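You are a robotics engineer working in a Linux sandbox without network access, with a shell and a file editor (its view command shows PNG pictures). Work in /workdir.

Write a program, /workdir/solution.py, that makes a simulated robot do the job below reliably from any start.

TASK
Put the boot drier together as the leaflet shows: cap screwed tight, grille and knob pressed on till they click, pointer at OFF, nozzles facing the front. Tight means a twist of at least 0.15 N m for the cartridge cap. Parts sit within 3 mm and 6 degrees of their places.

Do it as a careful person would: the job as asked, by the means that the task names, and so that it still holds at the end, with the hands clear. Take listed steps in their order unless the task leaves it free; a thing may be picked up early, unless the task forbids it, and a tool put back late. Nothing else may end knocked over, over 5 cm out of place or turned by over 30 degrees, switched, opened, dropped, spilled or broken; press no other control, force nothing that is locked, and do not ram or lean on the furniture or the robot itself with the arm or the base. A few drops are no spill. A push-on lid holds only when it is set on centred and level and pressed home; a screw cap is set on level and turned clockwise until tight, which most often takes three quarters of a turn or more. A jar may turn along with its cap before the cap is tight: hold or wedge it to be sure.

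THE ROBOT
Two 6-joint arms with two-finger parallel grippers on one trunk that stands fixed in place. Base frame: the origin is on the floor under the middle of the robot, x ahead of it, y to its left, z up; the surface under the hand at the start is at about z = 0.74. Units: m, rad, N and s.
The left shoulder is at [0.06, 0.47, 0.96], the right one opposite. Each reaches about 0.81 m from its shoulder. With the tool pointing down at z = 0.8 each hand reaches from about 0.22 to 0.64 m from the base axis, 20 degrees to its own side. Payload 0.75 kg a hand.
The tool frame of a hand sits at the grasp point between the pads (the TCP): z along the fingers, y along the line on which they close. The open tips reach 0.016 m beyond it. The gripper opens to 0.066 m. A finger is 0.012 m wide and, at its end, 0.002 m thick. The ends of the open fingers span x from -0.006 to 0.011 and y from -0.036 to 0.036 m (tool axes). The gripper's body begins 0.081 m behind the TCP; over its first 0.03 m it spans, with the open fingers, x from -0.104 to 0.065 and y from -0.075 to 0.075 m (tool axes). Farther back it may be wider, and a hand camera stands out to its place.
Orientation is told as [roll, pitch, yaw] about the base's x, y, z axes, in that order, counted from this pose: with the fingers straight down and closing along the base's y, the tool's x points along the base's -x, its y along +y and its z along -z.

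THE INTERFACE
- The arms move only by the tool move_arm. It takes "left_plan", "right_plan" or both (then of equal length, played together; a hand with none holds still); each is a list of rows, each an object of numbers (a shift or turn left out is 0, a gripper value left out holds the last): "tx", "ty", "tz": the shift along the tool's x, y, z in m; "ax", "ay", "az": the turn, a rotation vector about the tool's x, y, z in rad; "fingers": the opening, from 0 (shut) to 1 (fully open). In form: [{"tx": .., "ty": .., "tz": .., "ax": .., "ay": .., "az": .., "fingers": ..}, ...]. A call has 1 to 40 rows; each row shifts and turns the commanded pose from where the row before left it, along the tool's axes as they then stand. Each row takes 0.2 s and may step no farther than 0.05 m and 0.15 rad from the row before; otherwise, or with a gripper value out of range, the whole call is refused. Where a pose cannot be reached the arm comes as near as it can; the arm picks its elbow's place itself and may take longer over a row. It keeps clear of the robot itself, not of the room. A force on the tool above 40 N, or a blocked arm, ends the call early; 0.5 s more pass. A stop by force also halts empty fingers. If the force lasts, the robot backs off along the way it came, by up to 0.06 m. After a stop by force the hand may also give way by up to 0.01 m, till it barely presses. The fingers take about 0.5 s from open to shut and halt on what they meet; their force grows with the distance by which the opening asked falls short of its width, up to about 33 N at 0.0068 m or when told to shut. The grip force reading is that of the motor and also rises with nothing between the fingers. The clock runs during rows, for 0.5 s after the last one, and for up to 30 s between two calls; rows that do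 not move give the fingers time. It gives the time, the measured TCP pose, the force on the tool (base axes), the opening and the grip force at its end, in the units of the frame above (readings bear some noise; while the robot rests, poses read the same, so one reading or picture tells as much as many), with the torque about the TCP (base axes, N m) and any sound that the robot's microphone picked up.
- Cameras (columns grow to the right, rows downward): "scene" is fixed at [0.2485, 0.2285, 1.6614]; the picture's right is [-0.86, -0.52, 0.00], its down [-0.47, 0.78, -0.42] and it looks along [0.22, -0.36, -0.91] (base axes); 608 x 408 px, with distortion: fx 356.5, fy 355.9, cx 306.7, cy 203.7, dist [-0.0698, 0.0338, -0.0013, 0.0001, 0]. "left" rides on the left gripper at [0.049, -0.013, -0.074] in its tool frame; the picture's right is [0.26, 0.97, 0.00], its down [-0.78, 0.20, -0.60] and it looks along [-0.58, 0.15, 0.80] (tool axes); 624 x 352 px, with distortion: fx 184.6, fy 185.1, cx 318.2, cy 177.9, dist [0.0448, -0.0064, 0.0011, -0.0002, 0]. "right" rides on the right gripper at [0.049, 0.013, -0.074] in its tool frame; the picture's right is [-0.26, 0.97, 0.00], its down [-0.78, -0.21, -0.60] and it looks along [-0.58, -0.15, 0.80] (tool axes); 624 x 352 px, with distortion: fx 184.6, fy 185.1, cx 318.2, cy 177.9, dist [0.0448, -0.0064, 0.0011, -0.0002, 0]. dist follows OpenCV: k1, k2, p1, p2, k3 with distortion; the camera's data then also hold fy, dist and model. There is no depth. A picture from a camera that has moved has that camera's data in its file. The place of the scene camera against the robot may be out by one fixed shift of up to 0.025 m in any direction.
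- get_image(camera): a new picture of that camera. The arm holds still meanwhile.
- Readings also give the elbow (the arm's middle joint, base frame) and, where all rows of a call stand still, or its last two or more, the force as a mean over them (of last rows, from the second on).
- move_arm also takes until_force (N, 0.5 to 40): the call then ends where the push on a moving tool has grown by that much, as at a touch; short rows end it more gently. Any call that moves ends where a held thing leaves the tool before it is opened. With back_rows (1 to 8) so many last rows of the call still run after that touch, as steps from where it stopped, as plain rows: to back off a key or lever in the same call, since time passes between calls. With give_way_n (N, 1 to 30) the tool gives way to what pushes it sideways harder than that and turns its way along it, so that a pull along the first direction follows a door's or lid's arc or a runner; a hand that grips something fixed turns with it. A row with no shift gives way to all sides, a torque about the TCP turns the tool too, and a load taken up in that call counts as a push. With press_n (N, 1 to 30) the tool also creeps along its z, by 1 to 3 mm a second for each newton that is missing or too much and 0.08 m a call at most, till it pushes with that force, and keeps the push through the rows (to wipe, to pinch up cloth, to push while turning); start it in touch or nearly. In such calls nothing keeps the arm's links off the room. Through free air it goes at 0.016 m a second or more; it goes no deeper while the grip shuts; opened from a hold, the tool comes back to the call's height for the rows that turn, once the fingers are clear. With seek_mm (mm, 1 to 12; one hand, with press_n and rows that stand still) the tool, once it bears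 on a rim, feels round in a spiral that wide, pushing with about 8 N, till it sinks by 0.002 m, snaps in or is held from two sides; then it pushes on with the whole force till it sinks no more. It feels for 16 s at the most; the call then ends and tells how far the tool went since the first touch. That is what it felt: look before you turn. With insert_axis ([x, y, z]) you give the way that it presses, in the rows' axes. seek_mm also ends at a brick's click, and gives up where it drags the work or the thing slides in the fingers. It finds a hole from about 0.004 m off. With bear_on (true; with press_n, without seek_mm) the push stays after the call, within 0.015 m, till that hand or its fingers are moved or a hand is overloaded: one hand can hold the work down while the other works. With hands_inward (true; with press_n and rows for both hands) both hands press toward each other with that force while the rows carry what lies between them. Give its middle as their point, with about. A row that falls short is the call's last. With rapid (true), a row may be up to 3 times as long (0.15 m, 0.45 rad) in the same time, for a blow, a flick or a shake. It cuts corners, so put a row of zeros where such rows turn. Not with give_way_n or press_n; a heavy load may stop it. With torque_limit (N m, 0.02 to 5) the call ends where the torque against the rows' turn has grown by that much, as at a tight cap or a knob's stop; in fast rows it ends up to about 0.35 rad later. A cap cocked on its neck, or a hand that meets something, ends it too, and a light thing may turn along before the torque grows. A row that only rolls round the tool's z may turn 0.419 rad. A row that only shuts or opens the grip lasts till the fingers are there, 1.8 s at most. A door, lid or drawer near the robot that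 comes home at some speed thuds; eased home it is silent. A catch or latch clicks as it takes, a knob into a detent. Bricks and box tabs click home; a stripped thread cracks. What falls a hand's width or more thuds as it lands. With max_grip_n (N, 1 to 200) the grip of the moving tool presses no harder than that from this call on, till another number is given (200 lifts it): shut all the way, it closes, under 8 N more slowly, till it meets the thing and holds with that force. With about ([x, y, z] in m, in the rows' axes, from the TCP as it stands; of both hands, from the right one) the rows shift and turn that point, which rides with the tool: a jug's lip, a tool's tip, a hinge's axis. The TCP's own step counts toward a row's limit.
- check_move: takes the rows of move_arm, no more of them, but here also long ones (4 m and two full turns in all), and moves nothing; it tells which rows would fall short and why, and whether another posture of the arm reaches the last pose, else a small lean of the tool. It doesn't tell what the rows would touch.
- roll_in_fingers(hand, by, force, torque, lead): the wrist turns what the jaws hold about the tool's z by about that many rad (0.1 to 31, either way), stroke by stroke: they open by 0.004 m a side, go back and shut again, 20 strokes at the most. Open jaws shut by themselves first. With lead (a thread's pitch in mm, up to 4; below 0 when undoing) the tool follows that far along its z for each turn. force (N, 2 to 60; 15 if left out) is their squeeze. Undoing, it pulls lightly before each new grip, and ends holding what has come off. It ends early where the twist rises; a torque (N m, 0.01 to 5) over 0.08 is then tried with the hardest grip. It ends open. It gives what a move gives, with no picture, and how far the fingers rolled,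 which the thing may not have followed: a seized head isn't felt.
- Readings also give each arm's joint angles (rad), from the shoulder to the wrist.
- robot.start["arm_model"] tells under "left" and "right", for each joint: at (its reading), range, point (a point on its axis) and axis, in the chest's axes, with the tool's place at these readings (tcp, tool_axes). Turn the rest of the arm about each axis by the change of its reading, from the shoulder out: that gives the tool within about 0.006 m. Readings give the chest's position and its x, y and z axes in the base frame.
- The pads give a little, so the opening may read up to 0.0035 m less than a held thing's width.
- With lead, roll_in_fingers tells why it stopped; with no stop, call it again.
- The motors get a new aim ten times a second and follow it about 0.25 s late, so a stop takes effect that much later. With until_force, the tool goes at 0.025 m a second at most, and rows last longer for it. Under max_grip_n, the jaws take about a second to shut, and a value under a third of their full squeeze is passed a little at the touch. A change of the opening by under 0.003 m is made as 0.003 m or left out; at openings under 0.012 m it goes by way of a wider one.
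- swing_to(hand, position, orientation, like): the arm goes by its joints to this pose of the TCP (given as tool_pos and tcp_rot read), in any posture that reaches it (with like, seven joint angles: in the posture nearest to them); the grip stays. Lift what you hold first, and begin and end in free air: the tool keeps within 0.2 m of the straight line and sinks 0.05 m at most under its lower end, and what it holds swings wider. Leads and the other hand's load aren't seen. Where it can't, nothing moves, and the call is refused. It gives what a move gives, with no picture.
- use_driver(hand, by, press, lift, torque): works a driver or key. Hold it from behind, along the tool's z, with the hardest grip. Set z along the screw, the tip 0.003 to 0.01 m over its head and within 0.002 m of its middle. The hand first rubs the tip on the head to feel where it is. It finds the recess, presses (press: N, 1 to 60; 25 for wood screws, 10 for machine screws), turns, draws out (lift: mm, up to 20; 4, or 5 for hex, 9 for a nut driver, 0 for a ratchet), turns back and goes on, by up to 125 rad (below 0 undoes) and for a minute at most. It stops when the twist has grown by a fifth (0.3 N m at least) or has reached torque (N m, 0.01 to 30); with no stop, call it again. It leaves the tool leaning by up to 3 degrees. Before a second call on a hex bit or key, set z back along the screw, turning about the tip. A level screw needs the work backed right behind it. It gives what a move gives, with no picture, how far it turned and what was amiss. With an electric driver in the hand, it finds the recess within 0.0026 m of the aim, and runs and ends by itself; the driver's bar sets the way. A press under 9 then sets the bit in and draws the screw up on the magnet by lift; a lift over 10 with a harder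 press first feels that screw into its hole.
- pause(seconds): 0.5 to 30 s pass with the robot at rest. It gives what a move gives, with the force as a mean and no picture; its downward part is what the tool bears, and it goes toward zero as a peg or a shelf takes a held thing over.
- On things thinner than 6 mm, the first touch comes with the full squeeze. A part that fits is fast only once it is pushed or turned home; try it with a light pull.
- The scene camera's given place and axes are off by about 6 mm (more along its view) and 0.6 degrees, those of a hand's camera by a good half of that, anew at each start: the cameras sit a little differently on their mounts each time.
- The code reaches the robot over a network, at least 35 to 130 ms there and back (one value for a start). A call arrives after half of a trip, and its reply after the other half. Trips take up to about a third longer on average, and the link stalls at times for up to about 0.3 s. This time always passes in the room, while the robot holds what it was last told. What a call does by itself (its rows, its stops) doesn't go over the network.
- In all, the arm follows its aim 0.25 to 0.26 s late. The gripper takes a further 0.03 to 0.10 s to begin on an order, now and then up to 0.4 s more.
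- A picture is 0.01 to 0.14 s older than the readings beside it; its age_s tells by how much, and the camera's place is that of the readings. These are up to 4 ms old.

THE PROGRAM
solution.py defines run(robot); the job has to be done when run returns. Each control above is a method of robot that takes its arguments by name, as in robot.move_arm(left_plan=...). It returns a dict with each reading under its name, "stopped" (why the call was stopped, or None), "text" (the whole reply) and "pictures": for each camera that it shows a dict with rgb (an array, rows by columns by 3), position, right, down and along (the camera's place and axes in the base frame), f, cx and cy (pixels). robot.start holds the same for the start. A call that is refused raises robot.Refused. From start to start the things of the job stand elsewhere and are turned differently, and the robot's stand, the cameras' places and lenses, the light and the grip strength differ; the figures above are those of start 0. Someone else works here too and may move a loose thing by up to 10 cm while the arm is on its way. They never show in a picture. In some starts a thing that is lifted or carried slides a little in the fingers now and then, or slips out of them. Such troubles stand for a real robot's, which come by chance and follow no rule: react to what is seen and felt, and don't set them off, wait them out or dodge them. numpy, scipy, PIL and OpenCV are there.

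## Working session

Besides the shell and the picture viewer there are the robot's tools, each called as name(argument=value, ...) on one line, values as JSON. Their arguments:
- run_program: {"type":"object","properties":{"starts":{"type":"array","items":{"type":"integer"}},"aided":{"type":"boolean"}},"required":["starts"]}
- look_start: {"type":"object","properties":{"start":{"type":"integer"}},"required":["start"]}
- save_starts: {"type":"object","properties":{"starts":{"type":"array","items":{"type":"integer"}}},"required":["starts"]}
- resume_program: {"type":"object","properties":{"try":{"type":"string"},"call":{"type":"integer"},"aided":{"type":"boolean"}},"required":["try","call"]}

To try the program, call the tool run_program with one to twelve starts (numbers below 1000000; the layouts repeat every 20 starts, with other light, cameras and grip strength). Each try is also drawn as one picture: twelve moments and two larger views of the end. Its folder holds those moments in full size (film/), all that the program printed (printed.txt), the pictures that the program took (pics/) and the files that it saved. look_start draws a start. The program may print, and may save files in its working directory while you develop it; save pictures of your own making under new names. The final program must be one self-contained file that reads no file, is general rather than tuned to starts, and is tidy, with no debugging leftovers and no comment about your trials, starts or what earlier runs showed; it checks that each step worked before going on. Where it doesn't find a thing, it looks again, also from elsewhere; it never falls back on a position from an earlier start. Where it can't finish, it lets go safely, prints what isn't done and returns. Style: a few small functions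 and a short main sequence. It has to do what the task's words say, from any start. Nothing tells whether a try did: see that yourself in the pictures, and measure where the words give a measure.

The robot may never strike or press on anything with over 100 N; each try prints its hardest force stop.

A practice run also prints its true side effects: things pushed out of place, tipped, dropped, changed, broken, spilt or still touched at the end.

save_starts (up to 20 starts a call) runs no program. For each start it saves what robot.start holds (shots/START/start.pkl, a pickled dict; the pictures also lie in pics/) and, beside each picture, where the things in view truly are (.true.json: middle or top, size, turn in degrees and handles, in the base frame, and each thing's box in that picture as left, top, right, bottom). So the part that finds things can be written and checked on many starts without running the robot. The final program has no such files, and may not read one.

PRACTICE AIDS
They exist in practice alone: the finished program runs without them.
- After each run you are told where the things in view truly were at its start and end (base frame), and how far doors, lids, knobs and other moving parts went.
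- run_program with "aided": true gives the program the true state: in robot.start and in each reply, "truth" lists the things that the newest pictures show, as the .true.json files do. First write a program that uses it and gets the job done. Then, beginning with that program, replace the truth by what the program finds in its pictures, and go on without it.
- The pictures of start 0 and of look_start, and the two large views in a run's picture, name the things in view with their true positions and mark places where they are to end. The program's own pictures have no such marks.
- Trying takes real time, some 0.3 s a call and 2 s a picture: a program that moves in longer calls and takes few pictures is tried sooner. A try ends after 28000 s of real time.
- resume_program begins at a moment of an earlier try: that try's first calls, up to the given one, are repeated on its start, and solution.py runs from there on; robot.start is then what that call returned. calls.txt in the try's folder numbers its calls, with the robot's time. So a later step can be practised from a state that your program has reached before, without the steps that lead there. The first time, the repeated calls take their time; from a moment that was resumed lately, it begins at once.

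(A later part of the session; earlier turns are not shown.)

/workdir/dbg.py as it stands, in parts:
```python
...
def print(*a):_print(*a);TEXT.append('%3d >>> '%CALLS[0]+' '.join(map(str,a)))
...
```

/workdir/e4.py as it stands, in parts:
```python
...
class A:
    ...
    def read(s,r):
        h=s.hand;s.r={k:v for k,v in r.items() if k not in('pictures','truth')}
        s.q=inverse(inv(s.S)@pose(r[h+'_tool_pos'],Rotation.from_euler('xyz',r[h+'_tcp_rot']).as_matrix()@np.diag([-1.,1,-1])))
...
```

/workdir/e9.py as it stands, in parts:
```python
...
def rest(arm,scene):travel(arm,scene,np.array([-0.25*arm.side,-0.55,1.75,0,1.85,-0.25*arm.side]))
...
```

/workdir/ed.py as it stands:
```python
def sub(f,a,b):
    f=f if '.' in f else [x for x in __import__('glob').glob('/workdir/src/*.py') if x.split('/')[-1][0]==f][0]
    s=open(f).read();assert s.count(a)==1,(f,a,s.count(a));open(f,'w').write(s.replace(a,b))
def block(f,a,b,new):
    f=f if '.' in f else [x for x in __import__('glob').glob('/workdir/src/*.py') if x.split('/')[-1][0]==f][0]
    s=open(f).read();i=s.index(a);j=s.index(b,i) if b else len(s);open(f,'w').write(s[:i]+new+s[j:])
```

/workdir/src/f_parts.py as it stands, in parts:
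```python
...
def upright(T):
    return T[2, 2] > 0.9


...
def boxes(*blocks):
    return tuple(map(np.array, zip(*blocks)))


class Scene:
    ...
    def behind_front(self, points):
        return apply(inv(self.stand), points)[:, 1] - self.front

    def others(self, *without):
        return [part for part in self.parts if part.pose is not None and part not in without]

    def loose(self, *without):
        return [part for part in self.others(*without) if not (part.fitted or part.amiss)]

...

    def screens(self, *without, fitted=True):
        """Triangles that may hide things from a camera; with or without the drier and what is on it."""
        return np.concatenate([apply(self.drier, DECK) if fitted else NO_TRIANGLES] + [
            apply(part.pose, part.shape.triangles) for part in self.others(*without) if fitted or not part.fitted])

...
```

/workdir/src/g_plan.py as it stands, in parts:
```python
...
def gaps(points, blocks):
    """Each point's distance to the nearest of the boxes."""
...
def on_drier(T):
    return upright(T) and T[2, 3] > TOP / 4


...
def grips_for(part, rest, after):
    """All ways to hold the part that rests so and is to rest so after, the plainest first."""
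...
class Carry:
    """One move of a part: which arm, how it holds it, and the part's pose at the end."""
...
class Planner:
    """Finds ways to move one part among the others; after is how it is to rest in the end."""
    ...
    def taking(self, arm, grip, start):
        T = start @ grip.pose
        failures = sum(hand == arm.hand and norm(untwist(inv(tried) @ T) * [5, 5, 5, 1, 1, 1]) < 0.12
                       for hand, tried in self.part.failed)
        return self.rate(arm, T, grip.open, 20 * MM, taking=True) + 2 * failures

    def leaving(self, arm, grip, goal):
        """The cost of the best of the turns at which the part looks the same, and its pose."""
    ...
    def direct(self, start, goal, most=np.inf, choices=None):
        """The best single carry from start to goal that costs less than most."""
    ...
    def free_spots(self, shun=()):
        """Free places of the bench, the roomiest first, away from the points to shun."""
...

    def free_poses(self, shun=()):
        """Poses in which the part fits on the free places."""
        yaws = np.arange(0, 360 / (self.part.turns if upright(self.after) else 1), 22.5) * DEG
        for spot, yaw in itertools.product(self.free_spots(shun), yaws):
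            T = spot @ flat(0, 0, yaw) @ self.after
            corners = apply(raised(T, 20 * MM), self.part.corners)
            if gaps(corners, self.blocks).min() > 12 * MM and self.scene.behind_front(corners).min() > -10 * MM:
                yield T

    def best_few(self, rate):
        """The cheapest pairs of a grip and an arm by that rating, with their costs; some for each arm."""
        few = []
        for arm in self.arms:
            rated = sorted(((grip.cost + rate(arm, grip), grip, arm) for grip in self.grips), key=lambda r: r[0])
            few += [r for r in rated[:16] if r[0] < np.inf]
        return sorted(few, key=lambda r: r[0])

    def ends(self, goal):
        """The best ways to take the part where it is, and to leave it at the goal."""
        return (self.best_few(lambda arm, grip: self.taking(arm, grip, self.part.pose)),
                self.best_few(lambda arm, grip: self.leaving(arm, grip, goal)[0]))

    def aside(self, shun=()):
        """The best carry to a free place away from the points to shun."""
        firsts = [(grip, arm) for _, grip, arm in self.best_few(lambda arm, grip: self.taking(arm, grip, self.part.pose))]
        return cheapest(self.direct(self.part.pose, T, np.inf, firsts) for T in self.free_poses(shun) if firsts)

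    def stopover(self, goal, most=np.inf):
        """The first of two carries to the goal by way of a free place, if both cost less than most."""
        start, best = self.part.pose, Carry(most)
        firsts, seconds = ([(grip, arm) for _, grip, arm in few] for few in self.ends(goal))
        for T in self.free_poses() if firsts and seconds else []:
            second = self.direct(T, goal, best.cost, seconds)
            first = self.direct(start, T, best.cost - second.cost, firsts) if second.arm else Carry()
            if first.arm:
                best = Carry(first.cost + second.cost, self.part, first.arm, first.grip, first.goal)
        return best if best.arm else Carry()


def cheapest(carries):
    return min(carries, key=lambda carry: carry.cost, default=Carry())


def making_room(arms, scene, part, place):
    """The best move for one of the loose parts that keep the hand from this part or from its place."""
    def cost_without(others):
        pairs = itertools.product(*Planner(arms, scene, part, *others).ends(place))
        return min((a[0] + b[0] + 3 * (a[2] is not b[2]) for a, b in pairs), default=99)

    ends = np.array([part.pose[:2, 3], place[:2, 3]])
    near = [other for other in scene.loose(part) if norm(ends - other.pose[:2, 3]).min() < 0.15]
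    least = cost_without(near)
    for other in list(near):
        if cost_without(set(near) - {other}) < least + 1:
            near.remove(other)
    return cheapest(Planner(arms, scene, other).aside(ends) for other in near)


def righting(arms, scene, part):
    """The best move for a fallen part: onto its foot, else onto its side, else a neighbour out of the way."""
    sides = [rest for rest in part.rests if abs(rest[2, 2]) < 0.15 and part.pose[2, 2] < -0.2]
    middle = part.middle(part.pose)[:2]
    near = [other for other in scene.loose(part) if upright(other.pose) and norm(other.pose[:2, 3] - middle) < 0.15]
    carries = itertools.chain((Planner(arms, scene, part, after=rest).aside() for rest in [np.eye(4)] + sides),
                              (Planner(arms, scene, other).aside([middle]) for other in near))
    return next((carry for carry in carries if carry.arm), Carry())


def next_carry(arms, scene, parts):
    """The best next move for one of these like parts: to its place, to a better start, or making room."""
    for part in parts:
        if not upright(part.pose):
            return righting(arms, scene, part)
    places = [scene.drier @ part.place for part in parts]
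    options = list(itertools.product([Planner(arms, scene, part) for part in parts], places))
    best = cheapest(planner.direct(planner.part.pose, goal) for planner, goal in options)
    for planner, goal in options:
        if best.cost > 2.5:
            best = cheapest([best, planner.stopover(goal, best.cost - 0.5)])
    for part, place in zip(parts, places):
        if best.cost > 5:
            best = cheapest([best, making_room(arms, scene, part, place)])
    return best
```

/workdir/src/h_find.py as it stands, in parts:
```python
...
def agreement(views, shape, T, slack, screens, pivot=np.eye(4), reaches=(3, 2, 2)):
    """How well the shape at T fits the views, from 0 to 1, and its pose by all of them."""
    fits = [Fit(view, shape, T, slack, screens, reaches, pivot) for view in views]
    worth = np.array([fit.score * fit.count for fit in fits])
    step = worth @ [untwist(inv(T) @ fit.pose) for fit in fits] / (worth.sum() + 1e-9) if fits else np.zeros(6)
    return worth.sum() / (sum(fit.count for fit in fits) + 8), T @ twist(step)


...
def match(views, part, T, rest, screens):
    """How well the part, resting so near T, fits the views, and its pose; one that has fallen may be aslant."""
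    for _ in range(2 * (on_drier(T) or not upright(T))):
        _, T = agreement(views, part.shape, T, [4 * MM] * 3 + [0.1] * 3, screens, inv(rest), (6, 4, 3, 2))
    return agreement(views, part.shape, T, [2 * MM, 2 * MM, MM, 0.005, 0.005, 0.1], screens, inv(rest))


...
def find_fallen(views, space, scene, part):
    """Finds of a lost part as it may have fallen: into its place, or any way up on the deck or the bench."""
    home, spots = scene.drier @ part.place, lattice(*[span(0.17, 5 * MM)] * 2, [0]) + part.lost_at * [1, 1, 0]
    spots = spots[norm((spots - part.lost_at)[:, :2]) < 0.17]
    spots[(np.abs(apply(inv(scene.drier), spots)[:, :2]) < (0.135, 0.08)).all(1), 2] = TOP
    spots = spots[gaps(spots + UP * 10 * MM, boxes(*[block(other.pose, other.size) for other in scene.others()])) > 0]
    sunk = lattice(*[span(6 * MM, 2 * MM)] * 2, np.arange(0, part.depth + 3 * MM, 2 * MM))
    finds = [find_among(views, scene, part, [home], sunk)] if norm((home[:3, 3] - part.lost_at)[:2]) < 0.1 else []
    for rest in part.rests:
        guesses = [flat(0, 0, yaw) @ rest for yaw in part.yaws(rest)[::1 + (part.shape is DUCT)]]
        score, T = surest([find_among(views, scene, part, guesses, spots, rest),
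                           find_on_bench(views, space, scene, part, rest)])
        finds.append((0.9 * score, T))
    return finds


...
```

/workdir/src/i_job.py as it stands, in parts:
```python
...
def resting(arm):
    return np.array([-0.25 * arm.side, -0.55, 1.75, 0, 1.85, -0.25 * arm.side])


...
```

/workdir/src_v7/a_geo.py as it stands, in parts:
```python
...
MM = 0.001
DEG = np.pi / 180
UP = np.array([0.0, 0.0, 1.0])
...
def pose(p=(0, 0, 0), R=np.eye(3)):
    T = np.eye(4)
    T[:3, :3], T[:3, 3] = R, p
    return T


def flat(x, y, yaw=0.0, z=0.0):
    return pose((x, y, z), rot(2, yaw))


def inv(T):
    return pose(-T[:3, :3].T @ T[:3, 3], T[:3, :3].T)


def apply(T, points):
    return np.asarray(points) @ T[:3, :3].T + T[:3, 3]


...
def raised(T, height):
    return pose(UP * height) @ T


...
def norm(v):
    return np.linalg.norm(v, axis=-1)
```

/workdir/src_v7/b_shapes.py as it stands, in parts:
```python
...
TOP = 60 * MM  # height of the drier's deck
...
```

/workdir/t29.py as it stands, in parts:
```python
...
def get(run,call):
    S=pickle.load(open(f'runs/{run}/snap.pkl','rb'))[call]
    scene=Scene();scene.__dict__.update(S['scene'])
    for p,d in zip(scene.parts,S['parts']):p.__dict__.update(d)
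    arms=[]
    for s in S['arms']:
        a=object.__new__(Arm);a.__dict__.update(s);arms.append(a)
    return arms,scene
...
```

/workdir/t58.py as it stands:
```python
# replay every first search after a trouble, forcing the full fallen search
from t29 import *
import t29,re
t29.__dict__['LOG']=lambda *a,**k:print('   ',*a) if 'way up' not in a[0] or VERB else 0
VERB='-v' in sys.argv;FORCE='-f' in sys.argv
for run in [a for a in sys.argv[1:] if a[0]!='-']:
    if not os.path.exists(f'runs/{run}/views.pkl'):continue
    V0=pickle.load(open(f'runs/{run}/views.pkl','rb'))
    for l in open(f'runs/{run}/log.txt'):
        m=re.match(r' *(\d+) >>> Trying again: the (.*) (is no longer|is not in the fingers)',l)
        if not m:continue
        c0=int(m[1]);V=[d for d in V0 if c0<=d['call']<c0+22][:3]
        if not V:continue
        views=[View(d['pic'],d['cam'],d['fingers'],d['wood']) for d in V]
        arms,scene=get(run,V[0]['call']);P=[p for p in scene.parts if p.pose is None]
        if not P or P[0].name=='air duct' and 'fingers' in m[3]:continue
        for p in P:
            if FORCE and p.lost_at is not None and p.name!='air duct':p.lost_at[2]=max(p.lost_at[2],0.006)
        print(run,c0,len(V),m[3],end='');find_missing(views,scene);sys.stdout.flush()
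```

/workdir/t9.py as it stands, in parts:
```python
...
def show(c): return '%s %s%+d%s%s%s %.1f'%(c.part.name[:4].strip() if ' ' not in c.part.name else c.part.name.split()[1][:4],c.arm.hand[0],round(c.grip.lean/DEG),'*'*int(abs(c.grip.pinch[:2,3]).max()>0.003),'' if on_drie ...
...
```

```bash
cd /workdir; python3 - <<'E'
s=open('t58.py').read()
s=s.replace("arms,scene=get(run,V[0]['call'])","arms,scene=get(run,c0)")
open('t58.py','w').write(s)
E
python3 t57.py 029_start149:46 029_start149:140 029_start151:179 029_start150:86 2>&1 | cut -c1-200
```

```text
029_start149 48 2 filter [-0.1373 -0.0636  0.1136]
        way up [  0.   0. 100.] [(0.65, 159), (0.56, 131)]
        way up [  0.   0. 100.] [(0.65, 159), (0.56, 131)]
        way up [  -1.   -2. -100.] [(0.9, 100), (0.88, 85)]
      find filter 0.76 [-171. -153.    8.   -1.   -2. -100.] [57 51 47 76]
   7s
   plan ('filt l-140* LAY-270,-143 4.8', 'angle 0 w 42 h 14 aside -12 ahead 0 lean -140 open 58') 3s
029_start149 142 2 cap [-0.1563 -0.0088  0.1144]
        way up [  0.  -0. 100.] [(0.89, 90)]
        way up [  0.  -0. 100.] [(0.89, 90)]
        way up [-99.   5.   9.] [(0.46, 127)]
        way up [  -1.   -0. -100.] [(0.91, 134)]
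      find cap 0.78 [-302.  -49.   14.   -1.   -0. -100.] [78  0 70 38 76]
   3s
   plan ('cap l+140 LAY-270,-29 2.2', 'angle 225 w 42 h 17 aside -2 ahead 0 lean 140 open 58') 6s
029_start151 181 2 drip catcher [ 0.1572 -0.0158  0.1145]
        way up [  0.  -0. 100.] [(0.56, 311), (0.58, 289)]
        way up [  -0.    1. -100.] [(0.94, 139), (0.98, 98)]
      find drip catcher 0.82 [ 197.  -19.   -6.   -0.    1. -100.] [55 65 41 82]
   10s
   plan ('knob r+0 VIA280,140 0.0', 'angle 135 w 32 h 10 aside 0 ahead 0 lean 0 open 48') 49s
029_start150 88 2 grille [0.0003 0.036  0.0968]
        way up [ 98.  18. -10.] [(0.85, 330)]
      find grille 0.75 [ -5. 202.  32.  98.  18. -10.] [60 51 54 74 48]
   4s
   plan ('cart l+8 VIA-280,120 0.2', 'angle 15 w 25 h 44 aside 0 ahead 0 lean 8 open 41') 6s
```

View /workdir/v/a.png

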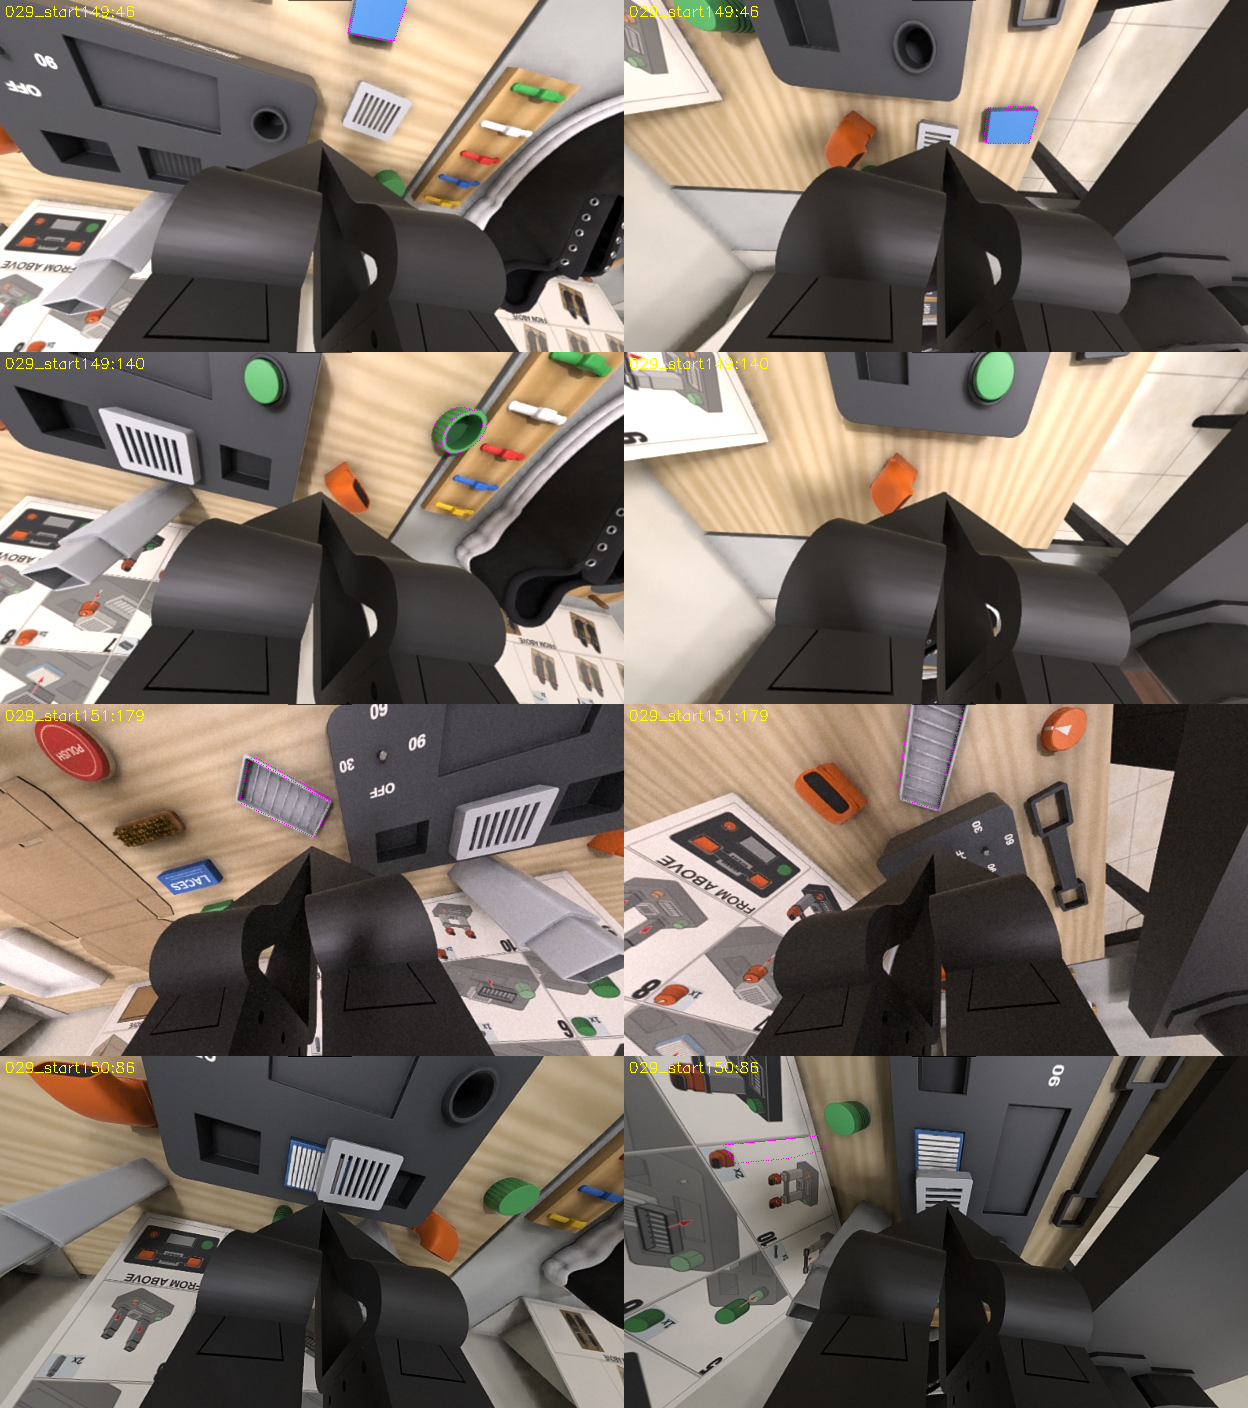

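```bash
cd /workdir; cat > e27.py <<'E'
from ed import *
sub('h','''    return agreement(views, part.shape, T, [2 * MM, 2 * MM, MM, 0.005, 0.005, 0.1], screens, inv(rest))
''','''    score, T = agreement(views, part.shape, T, [2 * MM, 2 * MM, MM, 0.005, 0.005, 0.1], screens, inv(rest))
    return score * (apply(T, part.shape.triangles)[..., 2].min() > -7 * MM), T
''')
sub('h','''    spots = spots[norm((spots - part.lost_at)[:, :2]) < 0.17]
''','''    spots = spots[(norm((spots - part.lost_at)[:, :2]) < 0.17) & (apply(inv(scene.leaflet), spots)[:, 1] < -10 * MM)]
''')
E
python3 e27.py; export OMP_NUM_THREADS=1; (timeout 570 python3 t58.py -f $(cd runs; ls -d 032* 031*) > o1.txt 2>&1 & timeout 570 python3 t58.py -f $(cd runs; ls -d 030* 029* 028*) > o2.txt 2>&1; wait); cat o1.txt o2.txt | cut -c1-170
```

```text
031_start165 319 2 is no longer      find shoe nozzle 0.73 [270.  17.  35.   0.  -0. 100.] [72 65 46 41 49 46]
032_start182 94 3 is not in the fingers      find grille 0.92 [-196.  -15.    8.    0.   -0.  100.] [91 82 40 41]
032_start182 245 3 is not in the fingers      find knob 0.51 [ 188. -164.   19.   77.  -64.   -6.] [45 42 50 44]
032_start183 46 3 is not in the fingers      find filter 0.81 [-208. -140.   10.    0.   -0.  100.] [81 72 58 58]
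032_start183 410 3 is no longer      find shoe nozzle 0.66 [-166.   60.   35.   -0.   -0.  100.] [66 59 40 34 43 46]
032_start184 72 3 is not in the fingers      find grille 0.90 [-180.  -16.    8.    0.   -0.  100.] [89 80 47 42]
032_start185 39 3 is no longer      find filter 0.77 [-295.  -90.   10.    0.   -0.  100.] [76 69 55 54]
032_start185 64 3 is not in the fingers      find filter 0.83 [-248. -105.   10.    0.   -0.  100.] [83 74 49 33]
032_start185 236 3 is not in the fingers      find knob 0.75 [235. -61.  10.  -0.  -0. 100.] [74  0 67 45 44]
032_start186 37 3 is no longer      find filter 0.73 [-213. -107.   10.    0.   -0.  100.] [72 65 46 38]
032_start186 60 3 is not in the fingers      find grille 0.89 [-211.    1.    8.    0.    0.  100.] [89 80 48 48]
032_start187 72 3 is not in the fingers      find grille 0.92 [-167. -131.    8.    0.    0.  100.] [91 82 62 35]
032_start187 236 3 is not in the fingers      find knob 0.66 [ 182. -103.    9.    4.   -1. -100.] [33  0 30 27 66]
032_start188 73 3 is not in the fingers      find grille 0.94 [-226.  -41.    8.    0.    0.  100.] [93 84 41 43]
032_start188 197 3 is no longer      find drip catcher 0.70 [ 194. -109.    9.   -0.   -0.  100.] [70 67 35 34]
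032_start188 220 3 is not in the fingers      find knob 0.62 [239.   9.  18. -81. -58.  -2.] [37 33 61 30]
032_start189 46 3 is not in the fingers      find filter 0.39 [-196. -193.   29.   81.  -59.    1.] [35 33 39 35]
028_start140 387 2 is no longer      find shoe nozzle 0.72 [-221.  160.   35.   -0.   -0.  100.] [71 64 33 27 39 46]
028_start147 82 2 is no longer      find grille 0.93 [-223. -118.    8.    0.   -0.  100.] [92 83 68 50]
029_start144 46 2 is not in the fingers      find filter 0.82 [-60. 143.  10.   0.  -0. 100.] [81 55 73 49 45]
029_start144 86 2 is not in the fingers      find grille 0.87 [-230.  -55.    7.    0.    0.  100.] [87 78 57 46]
029_start144 153 2 is not in the fingers      find cap 0.82 [-311.  -25.   15.   -0.   -0. -100.] [82 74 39 79]
029_start144 282 3 is no longer      find cap 0.47 [-98. -41.  83. -11.   2.  99.] [14 47 13 20 19]
029_start145 99 2 is not in the fingers      find cartridge 0.64 [-113.  -70.   86.    1.    0.  100.] [18  0 63 23 57]
029_start145 218 3 is not in the fingers      find knob 0.78 [ 113. -110.   13.   -0.   -4. -100.] [32  0 30 33 77]
029_start148 39 2 is no longer      find filter 0.75 [-164. -135.   10.   -0.   -0.  100.] [74 67 53 51]
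029_start148 119 2 is not in the fingers      find cartridge 0.65 [-265.   97.   14.  -73.  -69.    0.] [30 27 64 27]
029_start149 46 2 is not in the fingers      find filter 0.76 [-171. -153.    8.   -1.   -2. -100.] [57 51 47 76]
029_start149 140 2 is not in the fingers      find cap 0.78 [-302.  -49.   14.   -1.   -0. -100.] [78  0 70 38 76]
029_start149 328 2 is no longer      find cap 0.88 [-281. -139.   14.    1.   -1. -100.] [88 79 40 82]
029_start150 46 2 is not in the fingers      find filter 0.81 [-177. -127.   10.   -0.   -0.  100.] [80 72 56 61]
029_start150 86 2 is not in the fingers      find grille 0.61 [270. 177.   7.  -0.  -0. 100.] [60 51 54 53 48]
029_start150 132 2 is not in the fingers      find cartridge 0.36 [ -44.   17.   80.   -3.    4. -100.] [18  0 16 33 36]
029_start151 179 2 is not in the fingers      find drip catcher 0.66 [198. -25.   8.   0.   0. 100.] [55 65 41 34]
029_start151 331 3 is no longer      find air duct 0.52 [-315.   20.   38.   17.  -98.   -8.] [16 24 38 38 32 25 51 33 42 37 31 33 42 45 28 40]
```

```bash
cd /workdir; cat > e28.py <<'E'
from ed import *
sub('h','''    spots[(np.abs(apply(inv(scene.drier), spots)[:, :2]) < (0.135, 0.08)).all(1), 2] = TOP
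    spots = spots[gaps(spots + UP * 10 * MM, boxes(*[block(other.pose, other.size) for other in scene.others()])) > 0]
''','''    spots[:, 2] = scene.ground(spots)
''')
sub('h','or any way up on the deck or the bench','or any way up on whatever is near')
sub('f','''    def screens(self''','''    def ground(self, places):
        """The height of the bench, the deck or the part that is under each place."""
        things = [(self.drier, np.array([0.27, 0.16, TOP]))] + [(part.pose, part.size) for part in self.others()]
        return np.max([(np.abs(apply(inv(T), places)) < size / 2)[:, :2].all(1) * upright(T) * (T[2, 3] + size[2])
                       for T, size in things], 0)

    def screens(self''')
sub('g','''        """Poses in which the part fits on the free places."""
        yaws = np.arange(0, 360 / (self.part.turns if upright(self.after) else 1), 22.5) * DEG
''','''        """Poses in which the part fits on the free places and, if it is to lie, can be stood up next."""
        yaws = np.arange(0, 360 / (self.part.turns if upright(self.after) else 1), 22.5) * DEG
        nexts = list(itertools.product(self.arms, grips_for(self.part, self.after, np.eye(4))[:12]))
''')
sub('g','''self.scene.behind_front(corners).min() > -10 * MM:
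                yield T
''','''self.scene.behind_front(corners).min() > -10 * MM:
                if upright(T) or any(self.taking(arm, grip, T) < 1 for arm, grip in nexts):
                    yield T
''')
sub('g','''    sides = [rest for rest in part.rests if abs(rest[2, 2]) < 0.15 and part.pose[2, 2] < -0.2]
''','''    sides = [rest for rest in part.rests if abs(rest[2, 2]) < 0.15]
''')
E
python3 e28.py; sed -i 's/arms,scene=get(run,V\[0\]\[.call.\]);part/arms,scene=get(run,c0);part/' t57.py; export OMP_NUM_THREADS=1;  python3 t57.py 032_start182:245 032_start184:269 032_start189:46 029_start150:86 2>&1 | cut -c1-200
```

```text
032_start182 256 3 knob [ 0.2041 -0.1379  0.053 ]
      find knob 0.51 [ 188. -164.   19.   77.  -64.   -6.] [45 42 50 44]
   10s
032_start184 280 3 air duct [-0.0814  0.0424  0.1172]
        way up [81. 58.  9.] [(0.77, 135), (0.71, 137), (0.48, 85)]
        way up [81. 58.  2.] [(0.81, 133), (0.78, 142), (0.75, 84)]
        way up [ 79.  60. -14.] [(0.74, 158), (0.49, 160), (0.45, 109)]
        way up [81. 58. -3.] [(0.43, 133), (0.36, 143), (0.57, 101)]
      find air duct 0.68 [-121.  122.   19.   81.   58.    2.] [26 32 30 29 35 57 68 48 51 35 32 34 29 38 44 30 47]
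   79s
   plan ('duct l+100 LAY-296,-3 3.8', 'angle 270 w 50 h 110 aside 0 ahead 0 lean 100 open 58') 1s
032_start189 55 3 filter [-0.1367 -0.0629  0.1127]
        way up [  0.  -0. 100.] [(0.58, 170), (0.65, 146), (0.24, 126)]
        way up [  -2.    0. -100.] [(0.87, 103), (0.88, 94), (0.84, 83)]
      find filter 0.75 [-210.  -63.   25.   -2.    0. -100.] [35 41 39 75]
   9s
   plan ('gril l+0* VIA-280,120 0.4', 'angle 180 w 51 h 8 aside -8 ahead 0 lean 0 open 66') 7s
029_start150 88 2 grille [0.0003 0.036  0.0968]
      find grille 0.61 [270. 177.   7.  -0.  -0. 100.] [60 51 54 53 48]
   4s
```

View /workdir/v/a.png

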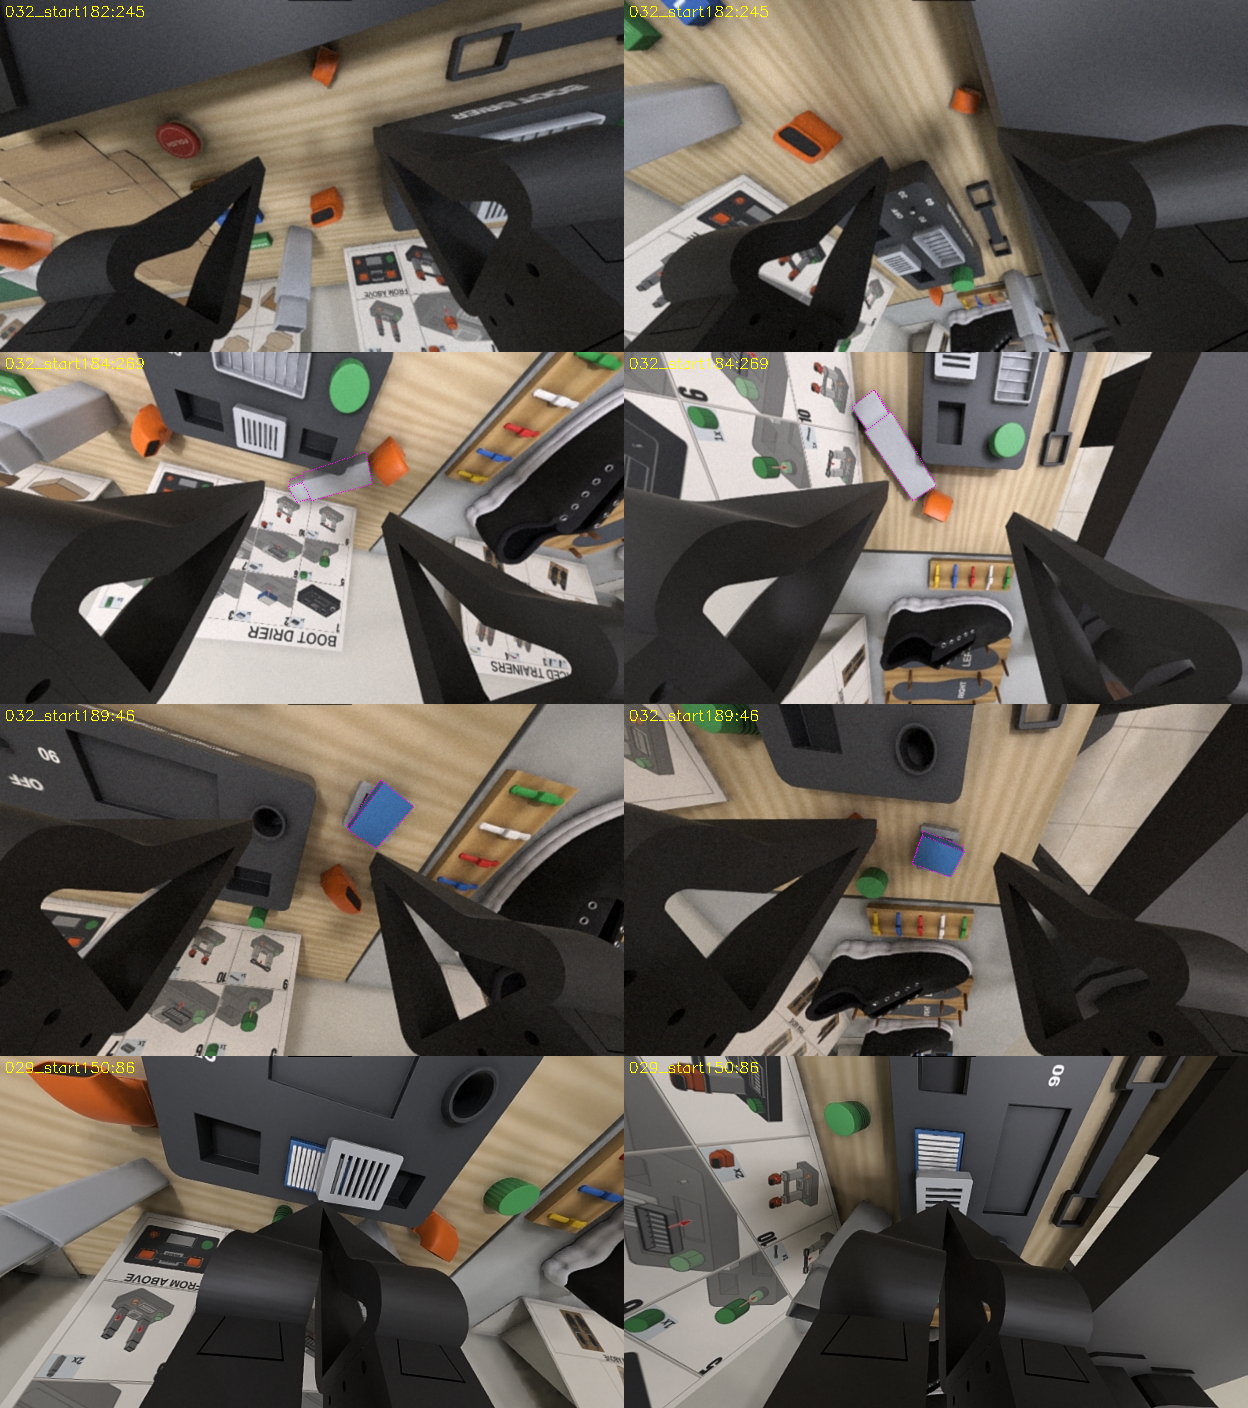

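```bash
cd /workdir; cat > e29.py <<'E'
from ed import *
sub('g','''and, if it is to lie, can be stood up next."""''','''and, if it is to lie, can be turned up next."""''')
sub('g','''        nexts = list(itertools.product(self.arms, grips_for(self.part, self.after, np.eye(4))[:12]))
''','''        nexts = [grip for rest in self.part.rests[:2] if rest[2, 2] > self.after[2, 2] + 0.5
                 for grip in grips_for(self.part, self.after, rest)[:12]]
''')
sub('g','for arm, grip in nexts):','for arm in self.arms for grip in nexts):')
block('g','def righting(','def next_carry','''def righting(arms, scene, part):
    """The best move for a fallen part: onto its foot, else to a better start, else a neighbour out of the way."""
    rests, middle = [rest for rest in part.rests if not 0.15 < abs(rest[2, 2]) < 0.9], part.middle(part.pose)[:2]
    near = [other for other in scene.loose(part) if upright(other.pose) and norm(other.pose[:2, 3] - middle) < 0.15]
    carries = itertools.chain((Planner(arms, scene, part, after=rest).aside() for rest in rests),
                              (Planner(arms, scene, other).aside([middle]) for other in near))
    return next((carry for carry in carries if carry.arm), Carry())


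''')
E
python3 e29.py; cat > t59.py <<'E'
from t29 import *
from t9 import show
for a in sys.argv[1:]:
    run,c=a.split(':');arms,scene=get(run,int(c));part=[p for p in scene.parts if p.pose is not None and not upright(p.pose)][0]
    for x in arms:x.q=resting(x)
    print(a,part.name,part.middle(part.pose),part.pose[:3,2],end=' ')
    for _ in range(5):
        t=time.time();c=next_carry(arms,scene,[part]);print(c.arm and show(c),'%.0fs |'%(time.time()-t),end=' ',flush=True)
        if not c.arm or on_drier(c.goal):break
        c.part.pose=c.goal
    print()
E
export OMP_NUM_THREADS=1; python3 t59.py 032_start182:265 032_start184:280 032_start188:229;  python3 t57.py 032_start189:46 029_start161:93 2>&1 | cut -c1-200; sed -i "s/s+='NONE %s'%.*;break/s+='NONE';break/" t42.py; (timeout 400 python3 t42.py 1 24 'filter,grille,cap,knob,drip catcher,cartridge' > o1.txt 2>&1 & timeout 400 python3 t42.py 2 16 'air duct,shoe nozzle' > o2.txt 2>&1; wait); cat o1.txt o2.txt | cut -c1-200
```

```text
032_start182:265 knob [ 0.1871 -0.1643  0.0207] [ 0.7859 -0.616  -0.0538] None 4s | 
032_start184:280 air duct [-0.1215  0.1222  0.0187] [0.8128 0.5823 0.015 ] duct l+100 LAY-280,40 3.7 3s | duct l+90 LAY-280,40 1.0 5s | duct l+90 LAY-280,40 1.0 5s | duct l+90 LAY-280,40 1.0 5s | duct l+90 LAY-280,40 1.0 5s | 
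032_start188:229 drip catcher [ 0.1931 -0.1115 -0.0007] [-0.0494 -0.0285 -0.9984] None 2s | 
032_start189 55 3 filter [-0.1367 -0.0629  0.1127]
        way up [  0.  -0. 100.] [(0.58, 170), (0.65, 146), (0.24, 126)]
        way up [  -2.    0. -100.] [(0.87, 103), (0.88, 94), (0.84, 83)]
      find filter 0.75 [-210.  -63.   25.   -2.    0. -100.] [35 41 39 75]
   9s
   plan ('filt l-150* LAY200,-140 2.1', 'angle 270 w 56 h 14 aside -5 ahead 0 lean -150 open 66') 7s
029_start161 95 2 grille [-0.1358 -0.0257  0.0926]
        way up [  0.  -0. 100.] [(0.46, 243), (0.68, 75)]
        way up [  0.  -0. 100.] [(0.46, 243), (0.68, 75)]
        way up [  -1.    4. -100.] [(0.88, 162), (0.89, 57)]
      find grille 0.77 [-215.   11.    8.   -1.    4. -100.] [55 50 56 77]
   9s
   plan ('gril l-150* LAY-200,20 1.9', 'angle 180 w 51 h 8 aside -8 ahead 0 lean -150 open 66') 3s
 9 filter      rest 2 bench (-199  107) cart l+15 VIA-140,-140 0.2 | cap l-8 VIA-280,-40 0.1 | nozz l-8 VIA-220,-140 0.2 | filt l-150 LAY-200,120 2.4 | filt l-150 LAY-280,120 1.7 |  35s
17 grille      rest 1 bench ( 169  -54) gril r+50* VIA220,-100 11.4 | gril r-22 0.6 |  1s
19 cap         rest 1 bench (-155  -58) cap l-90 LAY-280,-6 0.1 | cap l+60 VIA-280,-20 4.3 | cap l+0 0.0 |  4s
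 1 knob        rest 1 bench ( 270   -7) knob r+90 LAY223,-128 0.1 | knob r-50 VIA160,-140 10.2 | knob r+8 0.1 |  4s
 8 drip catcher rest 2 bench (-276   31) catc l+140 LAY-273,53 2.6 | catc l-50* VIA-180,-120 7.3 | catc l+8* 0.5 |  8s
 8 cartridge   rest 2 deck  ( -68   20) cart r+140 LAY289,42 4.3 | cart r+60 VIA280,-100 3.2 | cart r-15 0.3 |  5s
19 filter      rest 2 deck  (  -4   55) filt r-140* LAY270,-180 2.2 | filt r+50* VIA200,-80 2.3 | filt r-28* 1.1 |  15s
11 grille      rest 2 deck  (  93   22) gril l-140 LAY-274,-45 2.0 | gril l+80* LAY-285,-125 0.1 | gril l+50* VIA-280,-40 2.5 | gril l+0* 1.0 |  18s
13 cap         rest 2 deck  (  80  -61) cap l+140 LAY-225,-67 2.1 | cap l-50 VIA-240,-160 2.9 | cap l+0 0.2 |  5s
 9 knob        rest 1 bench ( -53 -101) brac l+0 VIA-280,120 0.2 | NONE 8s
15 drip catcher rest 1 bench (-199  -38) catc l+100* LAY-148,-140 0.3 | catc r+50 VIA220,-40 3.1 | catc r+0 0.1 |  15s
 9 cartridge   rest 2 bench (-219  -79) cart l-140 LAY-222,-117 5.3 | cart l-60 VIA-280,-140 2.7 | cart l-8 0.1 |  5s
 3 filter      rest 1 bench ( 168   68) catc r-22* VIA280,-80 0.9 | duct r+28 VIA140,-140 0.8 | nozz r+15 VIA280,-180 1.9 | NONE 22s
 6 grille      rest 2 bench (-182  -82) cap l-15 VIA-280,120 0.5 | duct l+0 VIA-260,60 0.0 | NONE 16s
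 6 cap         rest 1 bench ( 191  118) cap r+80 LAY246,120 2.5 | cap r+50 VIA220,-160 3.8 | NONE 11s
 1 knob        rest 1 bench (-270  -23) duct l+0 VIA60,-140 0.0 | knob l+90 LAY-276,-48 0.3 | knob l+80 LAY-276,-48 0.3 | knob l+80 LAY-276,-48 0.3 | knob l+80 LAY-276,-48 0.3 |  17s
 3 drip catcher rest 1 bench (-269 -118) catc l+50* VIA-280,-40 2.2 | catc l+8 0.1 |  6s
 7 cartridge   rest 1 bench ( 168  -95) cart r-80 LAY-182,-150 0.7 | cart l+60 VIA-160,-160 2.0 | cart l+8 0.1 |  5s
10 filter      rest 2 bench (-234  102) filt l-150 LAY-280,-60 2.4 | filt l+150 LAY-280,-60 1.4 | filt l+150 LAY-280,-60 1.4 | filt l+150 LAY-280,-60 1.4 | filt l+150 LAY-280,-60 1.4 |  28s
19 grille      rest 1 deck  (  -6  -50) gril r+50* VIA200,-80 2.3 | gril r-28* 1.2 |  6s
10 cap         rest 2 deck  (  74   40) cap l+140 LAY-225,-27 3.8 | cap l-100 LAY-285,72 0.2 | cap l+60 VIA-160,-140 4.3 | cap l+0 0.3 |  9s
 0 knob        rest 2 bench (-188 -124) knob r-140 LAY271,-123 2.2 | knob r-50 VIA280,-120 8.8 | knob r-8 0.1 |  9s
 4 drip catcher rest 2 bench ( 250  -43) knob r-8 VIA140,-160 0.1 | duct r+0 VIA280,120 0.0 | NONE 15s
 8 cartridge   rest 1 deck  ( -36  -11) cart l+50 VIA-200,-120 2.3 | cart l-8 0.1 |  4s
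16 air duct    rest 4 deck  ( 166  -16) duct r+90 LAY249,-13 1.2 | duct r+60 VIA200,120 3.0 | duct r+22 0.8 |  14s
17 shoe nozzle rest 3 bench ( 259  -39) nozz r-100 LAY245,2 3.3 | nozz r-50 VIA280,-120 6.2 | nozz r-8 VIA220,-140 6.2 | nozz r+50 6.1 |  52s
19 air duct    rest 8 deck  ( -87   99) duct r-10 VIA280,-160 1.6 | NONE 22s
 1 shoe nozzle rest 1 deck  ( 135   -6) nozz r+100 LAY215,-84 2.7 | nozz r+60 VIA160,-140 4.2 | nozz l-15 3.7 |  43s
10 air duct    rest 8 bench ( 175  -81) duct r-30 VIA280,-80 1.1 | duct l+42 2.1 |  5s
 3 shoe nozzle rest 3 deck  ( 110  -24) nozz r+120 LAY245,-117 4.0 | nozz r+90 LAY230,-172 3.4 | nozz r+90 LAY230,-172 3.4 | nozz r+90 LAY230,-172 3.4 | nozz r+90 LAY230,-172 3.4 |  18s
11 air duct    rest 1 bench (-202  -33) duct l-40 VIA-280,-100 1.3 | duct l+0 0.0 |  6s
12 shoe nozzle rest 2 deck  (  50   -8) nozz r+8 VIA260,80 0.3 | NONE 12s
11 air duct    rest 5 bench (-254  -58) duct l+100 LAY-296,56 1.1 | duct l-60 VIA-280,-100 4.1 | duct l+0 0.0 |  8s
 0 shoe nozzle rest 4 bench (-157   62) nozz l-50 VIA-280,-120 5.8 | nozz l-22 0.6 |  4s
 8 air duct    rest 5 bench (-239  -58) duct l-60 VIA-280,-60 5.0 | duct l+8 0.1 |  4s
 7 shoe nozzle rest 4 bench (-244 -115) nozz l-100 LAY-282,14 3.3 | nozz l+60 VIA-220,-100 7.1 | nozz l+0 VIA-280,-20 1.7 | nozz l-35 1.7 |  9s
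16 air duct    rest 7 bench ( 162    3) duct r-120 LAY280,139 1.1 | duct r-100 LAY280,139 1.1 | duct r-100 LAY280,139 1.1 | duct r-100 LAY280,139 1.1 | duct r-100 LAY280,139 1.1 |  15s
19 shoe nozzle rest 2 deck  ( -83    6) NONE 4s
19 air duct    rest 3 deck  ( 162   65) duct l+30 VIA-280,-140 3.2 | duct l+22 0.6 |  13s
 6 shoe nozzle rest 3 deck  ( 136   15) nozz r+40 VIA220,-120 10.0 | nozz r-8 VIA280,-100 5.7 | nozz r+42 5.5 |  81s
```

```bash
cd /workdir; cat > e30.py <<'E'
from ed import *
block('g','    def free_poses(','    def best_few','''    def free_poses(self, shun=()):
        """Poses in which the part fits on the free places."""
        yaws = np.arange(0, 360 / (self.part.turns if upright(self.after) else 1), 22.5) * DEG
        for spot, yaw in itertools.product(self.free_spots(shun), yaws):
            T = spot @ flat(0, 0, yaw) @ self.after
            corners = apply(raised(T, 20 * MM), self.part.corners)
            if gaps(corners, self.blocks).min() > 12 * MM and self.scene.behind_front(corners).min() > -10 * MM:
                yield T

''')
block('g','    def ends(','    def stopover','''    def pickups(self):
        return self.best_few(lambda arm, grip: self.taking(arm, grip, self.part.pose))

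    def ends(self, goal):
        """The best ways to take the part where it is, and to leave it at the goal."""
        return self.pickups(), self.best_few(lambda arm, grip: self.leaving(arm, grip, goal)[0])

    def asides(self, shun=()):
        """The carries to free places away from the points to shun, the best first."""
        firsts = [(grip, arm) for _, grip, arm in self.pickups()]
        carries = [self.direct(self.part.pose, T, np.inf, firsts) for T in self.free_poses(shun) if firsts]
        return sorted((carry for carry in carries if carry.arm), key=lambda carry: carry.cost)

''')
sub('g','return cheapest(Planner(arms, scene, other).aside(ends) for other in near)','return cheapest(carry for other in near for carry in Planner(arms, scene, other).asides(ends))')
block('g','def righting(','def next_carry','''def righting(arms, scene, part):
    """The best move for a fallen part: a quarter turn up, else to a better start, else a neighbour out of the way."""
    def moves(start, rise):
        part.pose, ways = start, [rest for rest in rests if abs(rest[2, 2] - round(start[2, 2]) - rise) < 0.15]
        return [carry for rest in ways for carry in Planner(arms, scene, part, after=rest).asides()]

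    def leads_on(carry):
        return upright(carry.goal) or moves(carry.goal, 1)

    here, rests, middle = part.pose, part.rests, part.middle(part.pose)[:2]
    near = [other for other in scene.loose(part) if upright(other.pose) and norm(other.pose[:2, 3] - middle) < 0.15]
    carry = next((carry for rise in (1, 0) for carry in moves(here, rise)[:80] if leads_on(carry)), None)
    part.pose = here
    return carry or cheapest(carry for other in near for carry in Planner(arms, scene, other).asides([middle]))


''')
E
python3 e30.py; sed -n '/^def righting/,/^def next_carry/p' src/g_plan.py
```

```text
def righting(arms, scene, part):
    """The best move for a fallen part: a quarter turn up, else to a better start, else a neighbour out of the way."""
    def moves(start, rise):
        part.pose, ways = start, [rest for rest in rests if abs(rest[2, 2] - round(start[2, 2]) - rise) < 0.15]
        return [carry for rest in ways for carry in Planner(arms, scene, part, after=rest).asides()]

    def leads_on(carry):
        return upright(carry.goal) or moves(carry.goal, 1)

    here, rests, middle = part.pose, part.rests, part.middle(part.pose)[:2]
    near = [other for other in scene.loose(part) if upright(other.pose) and norm(other.pose[:2, 3] - middle) < 0.15]
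    carry = next((carry for rise in (1, 0) for carry in moves(here, rise)[:80] if leads_on(carry)), None)
    part.pose = here
    return carry or cheapest(carry for other in near for carry in Planner(arms, scene, other).asides([middle]))


def next_carry(arms, scene, parts):
```

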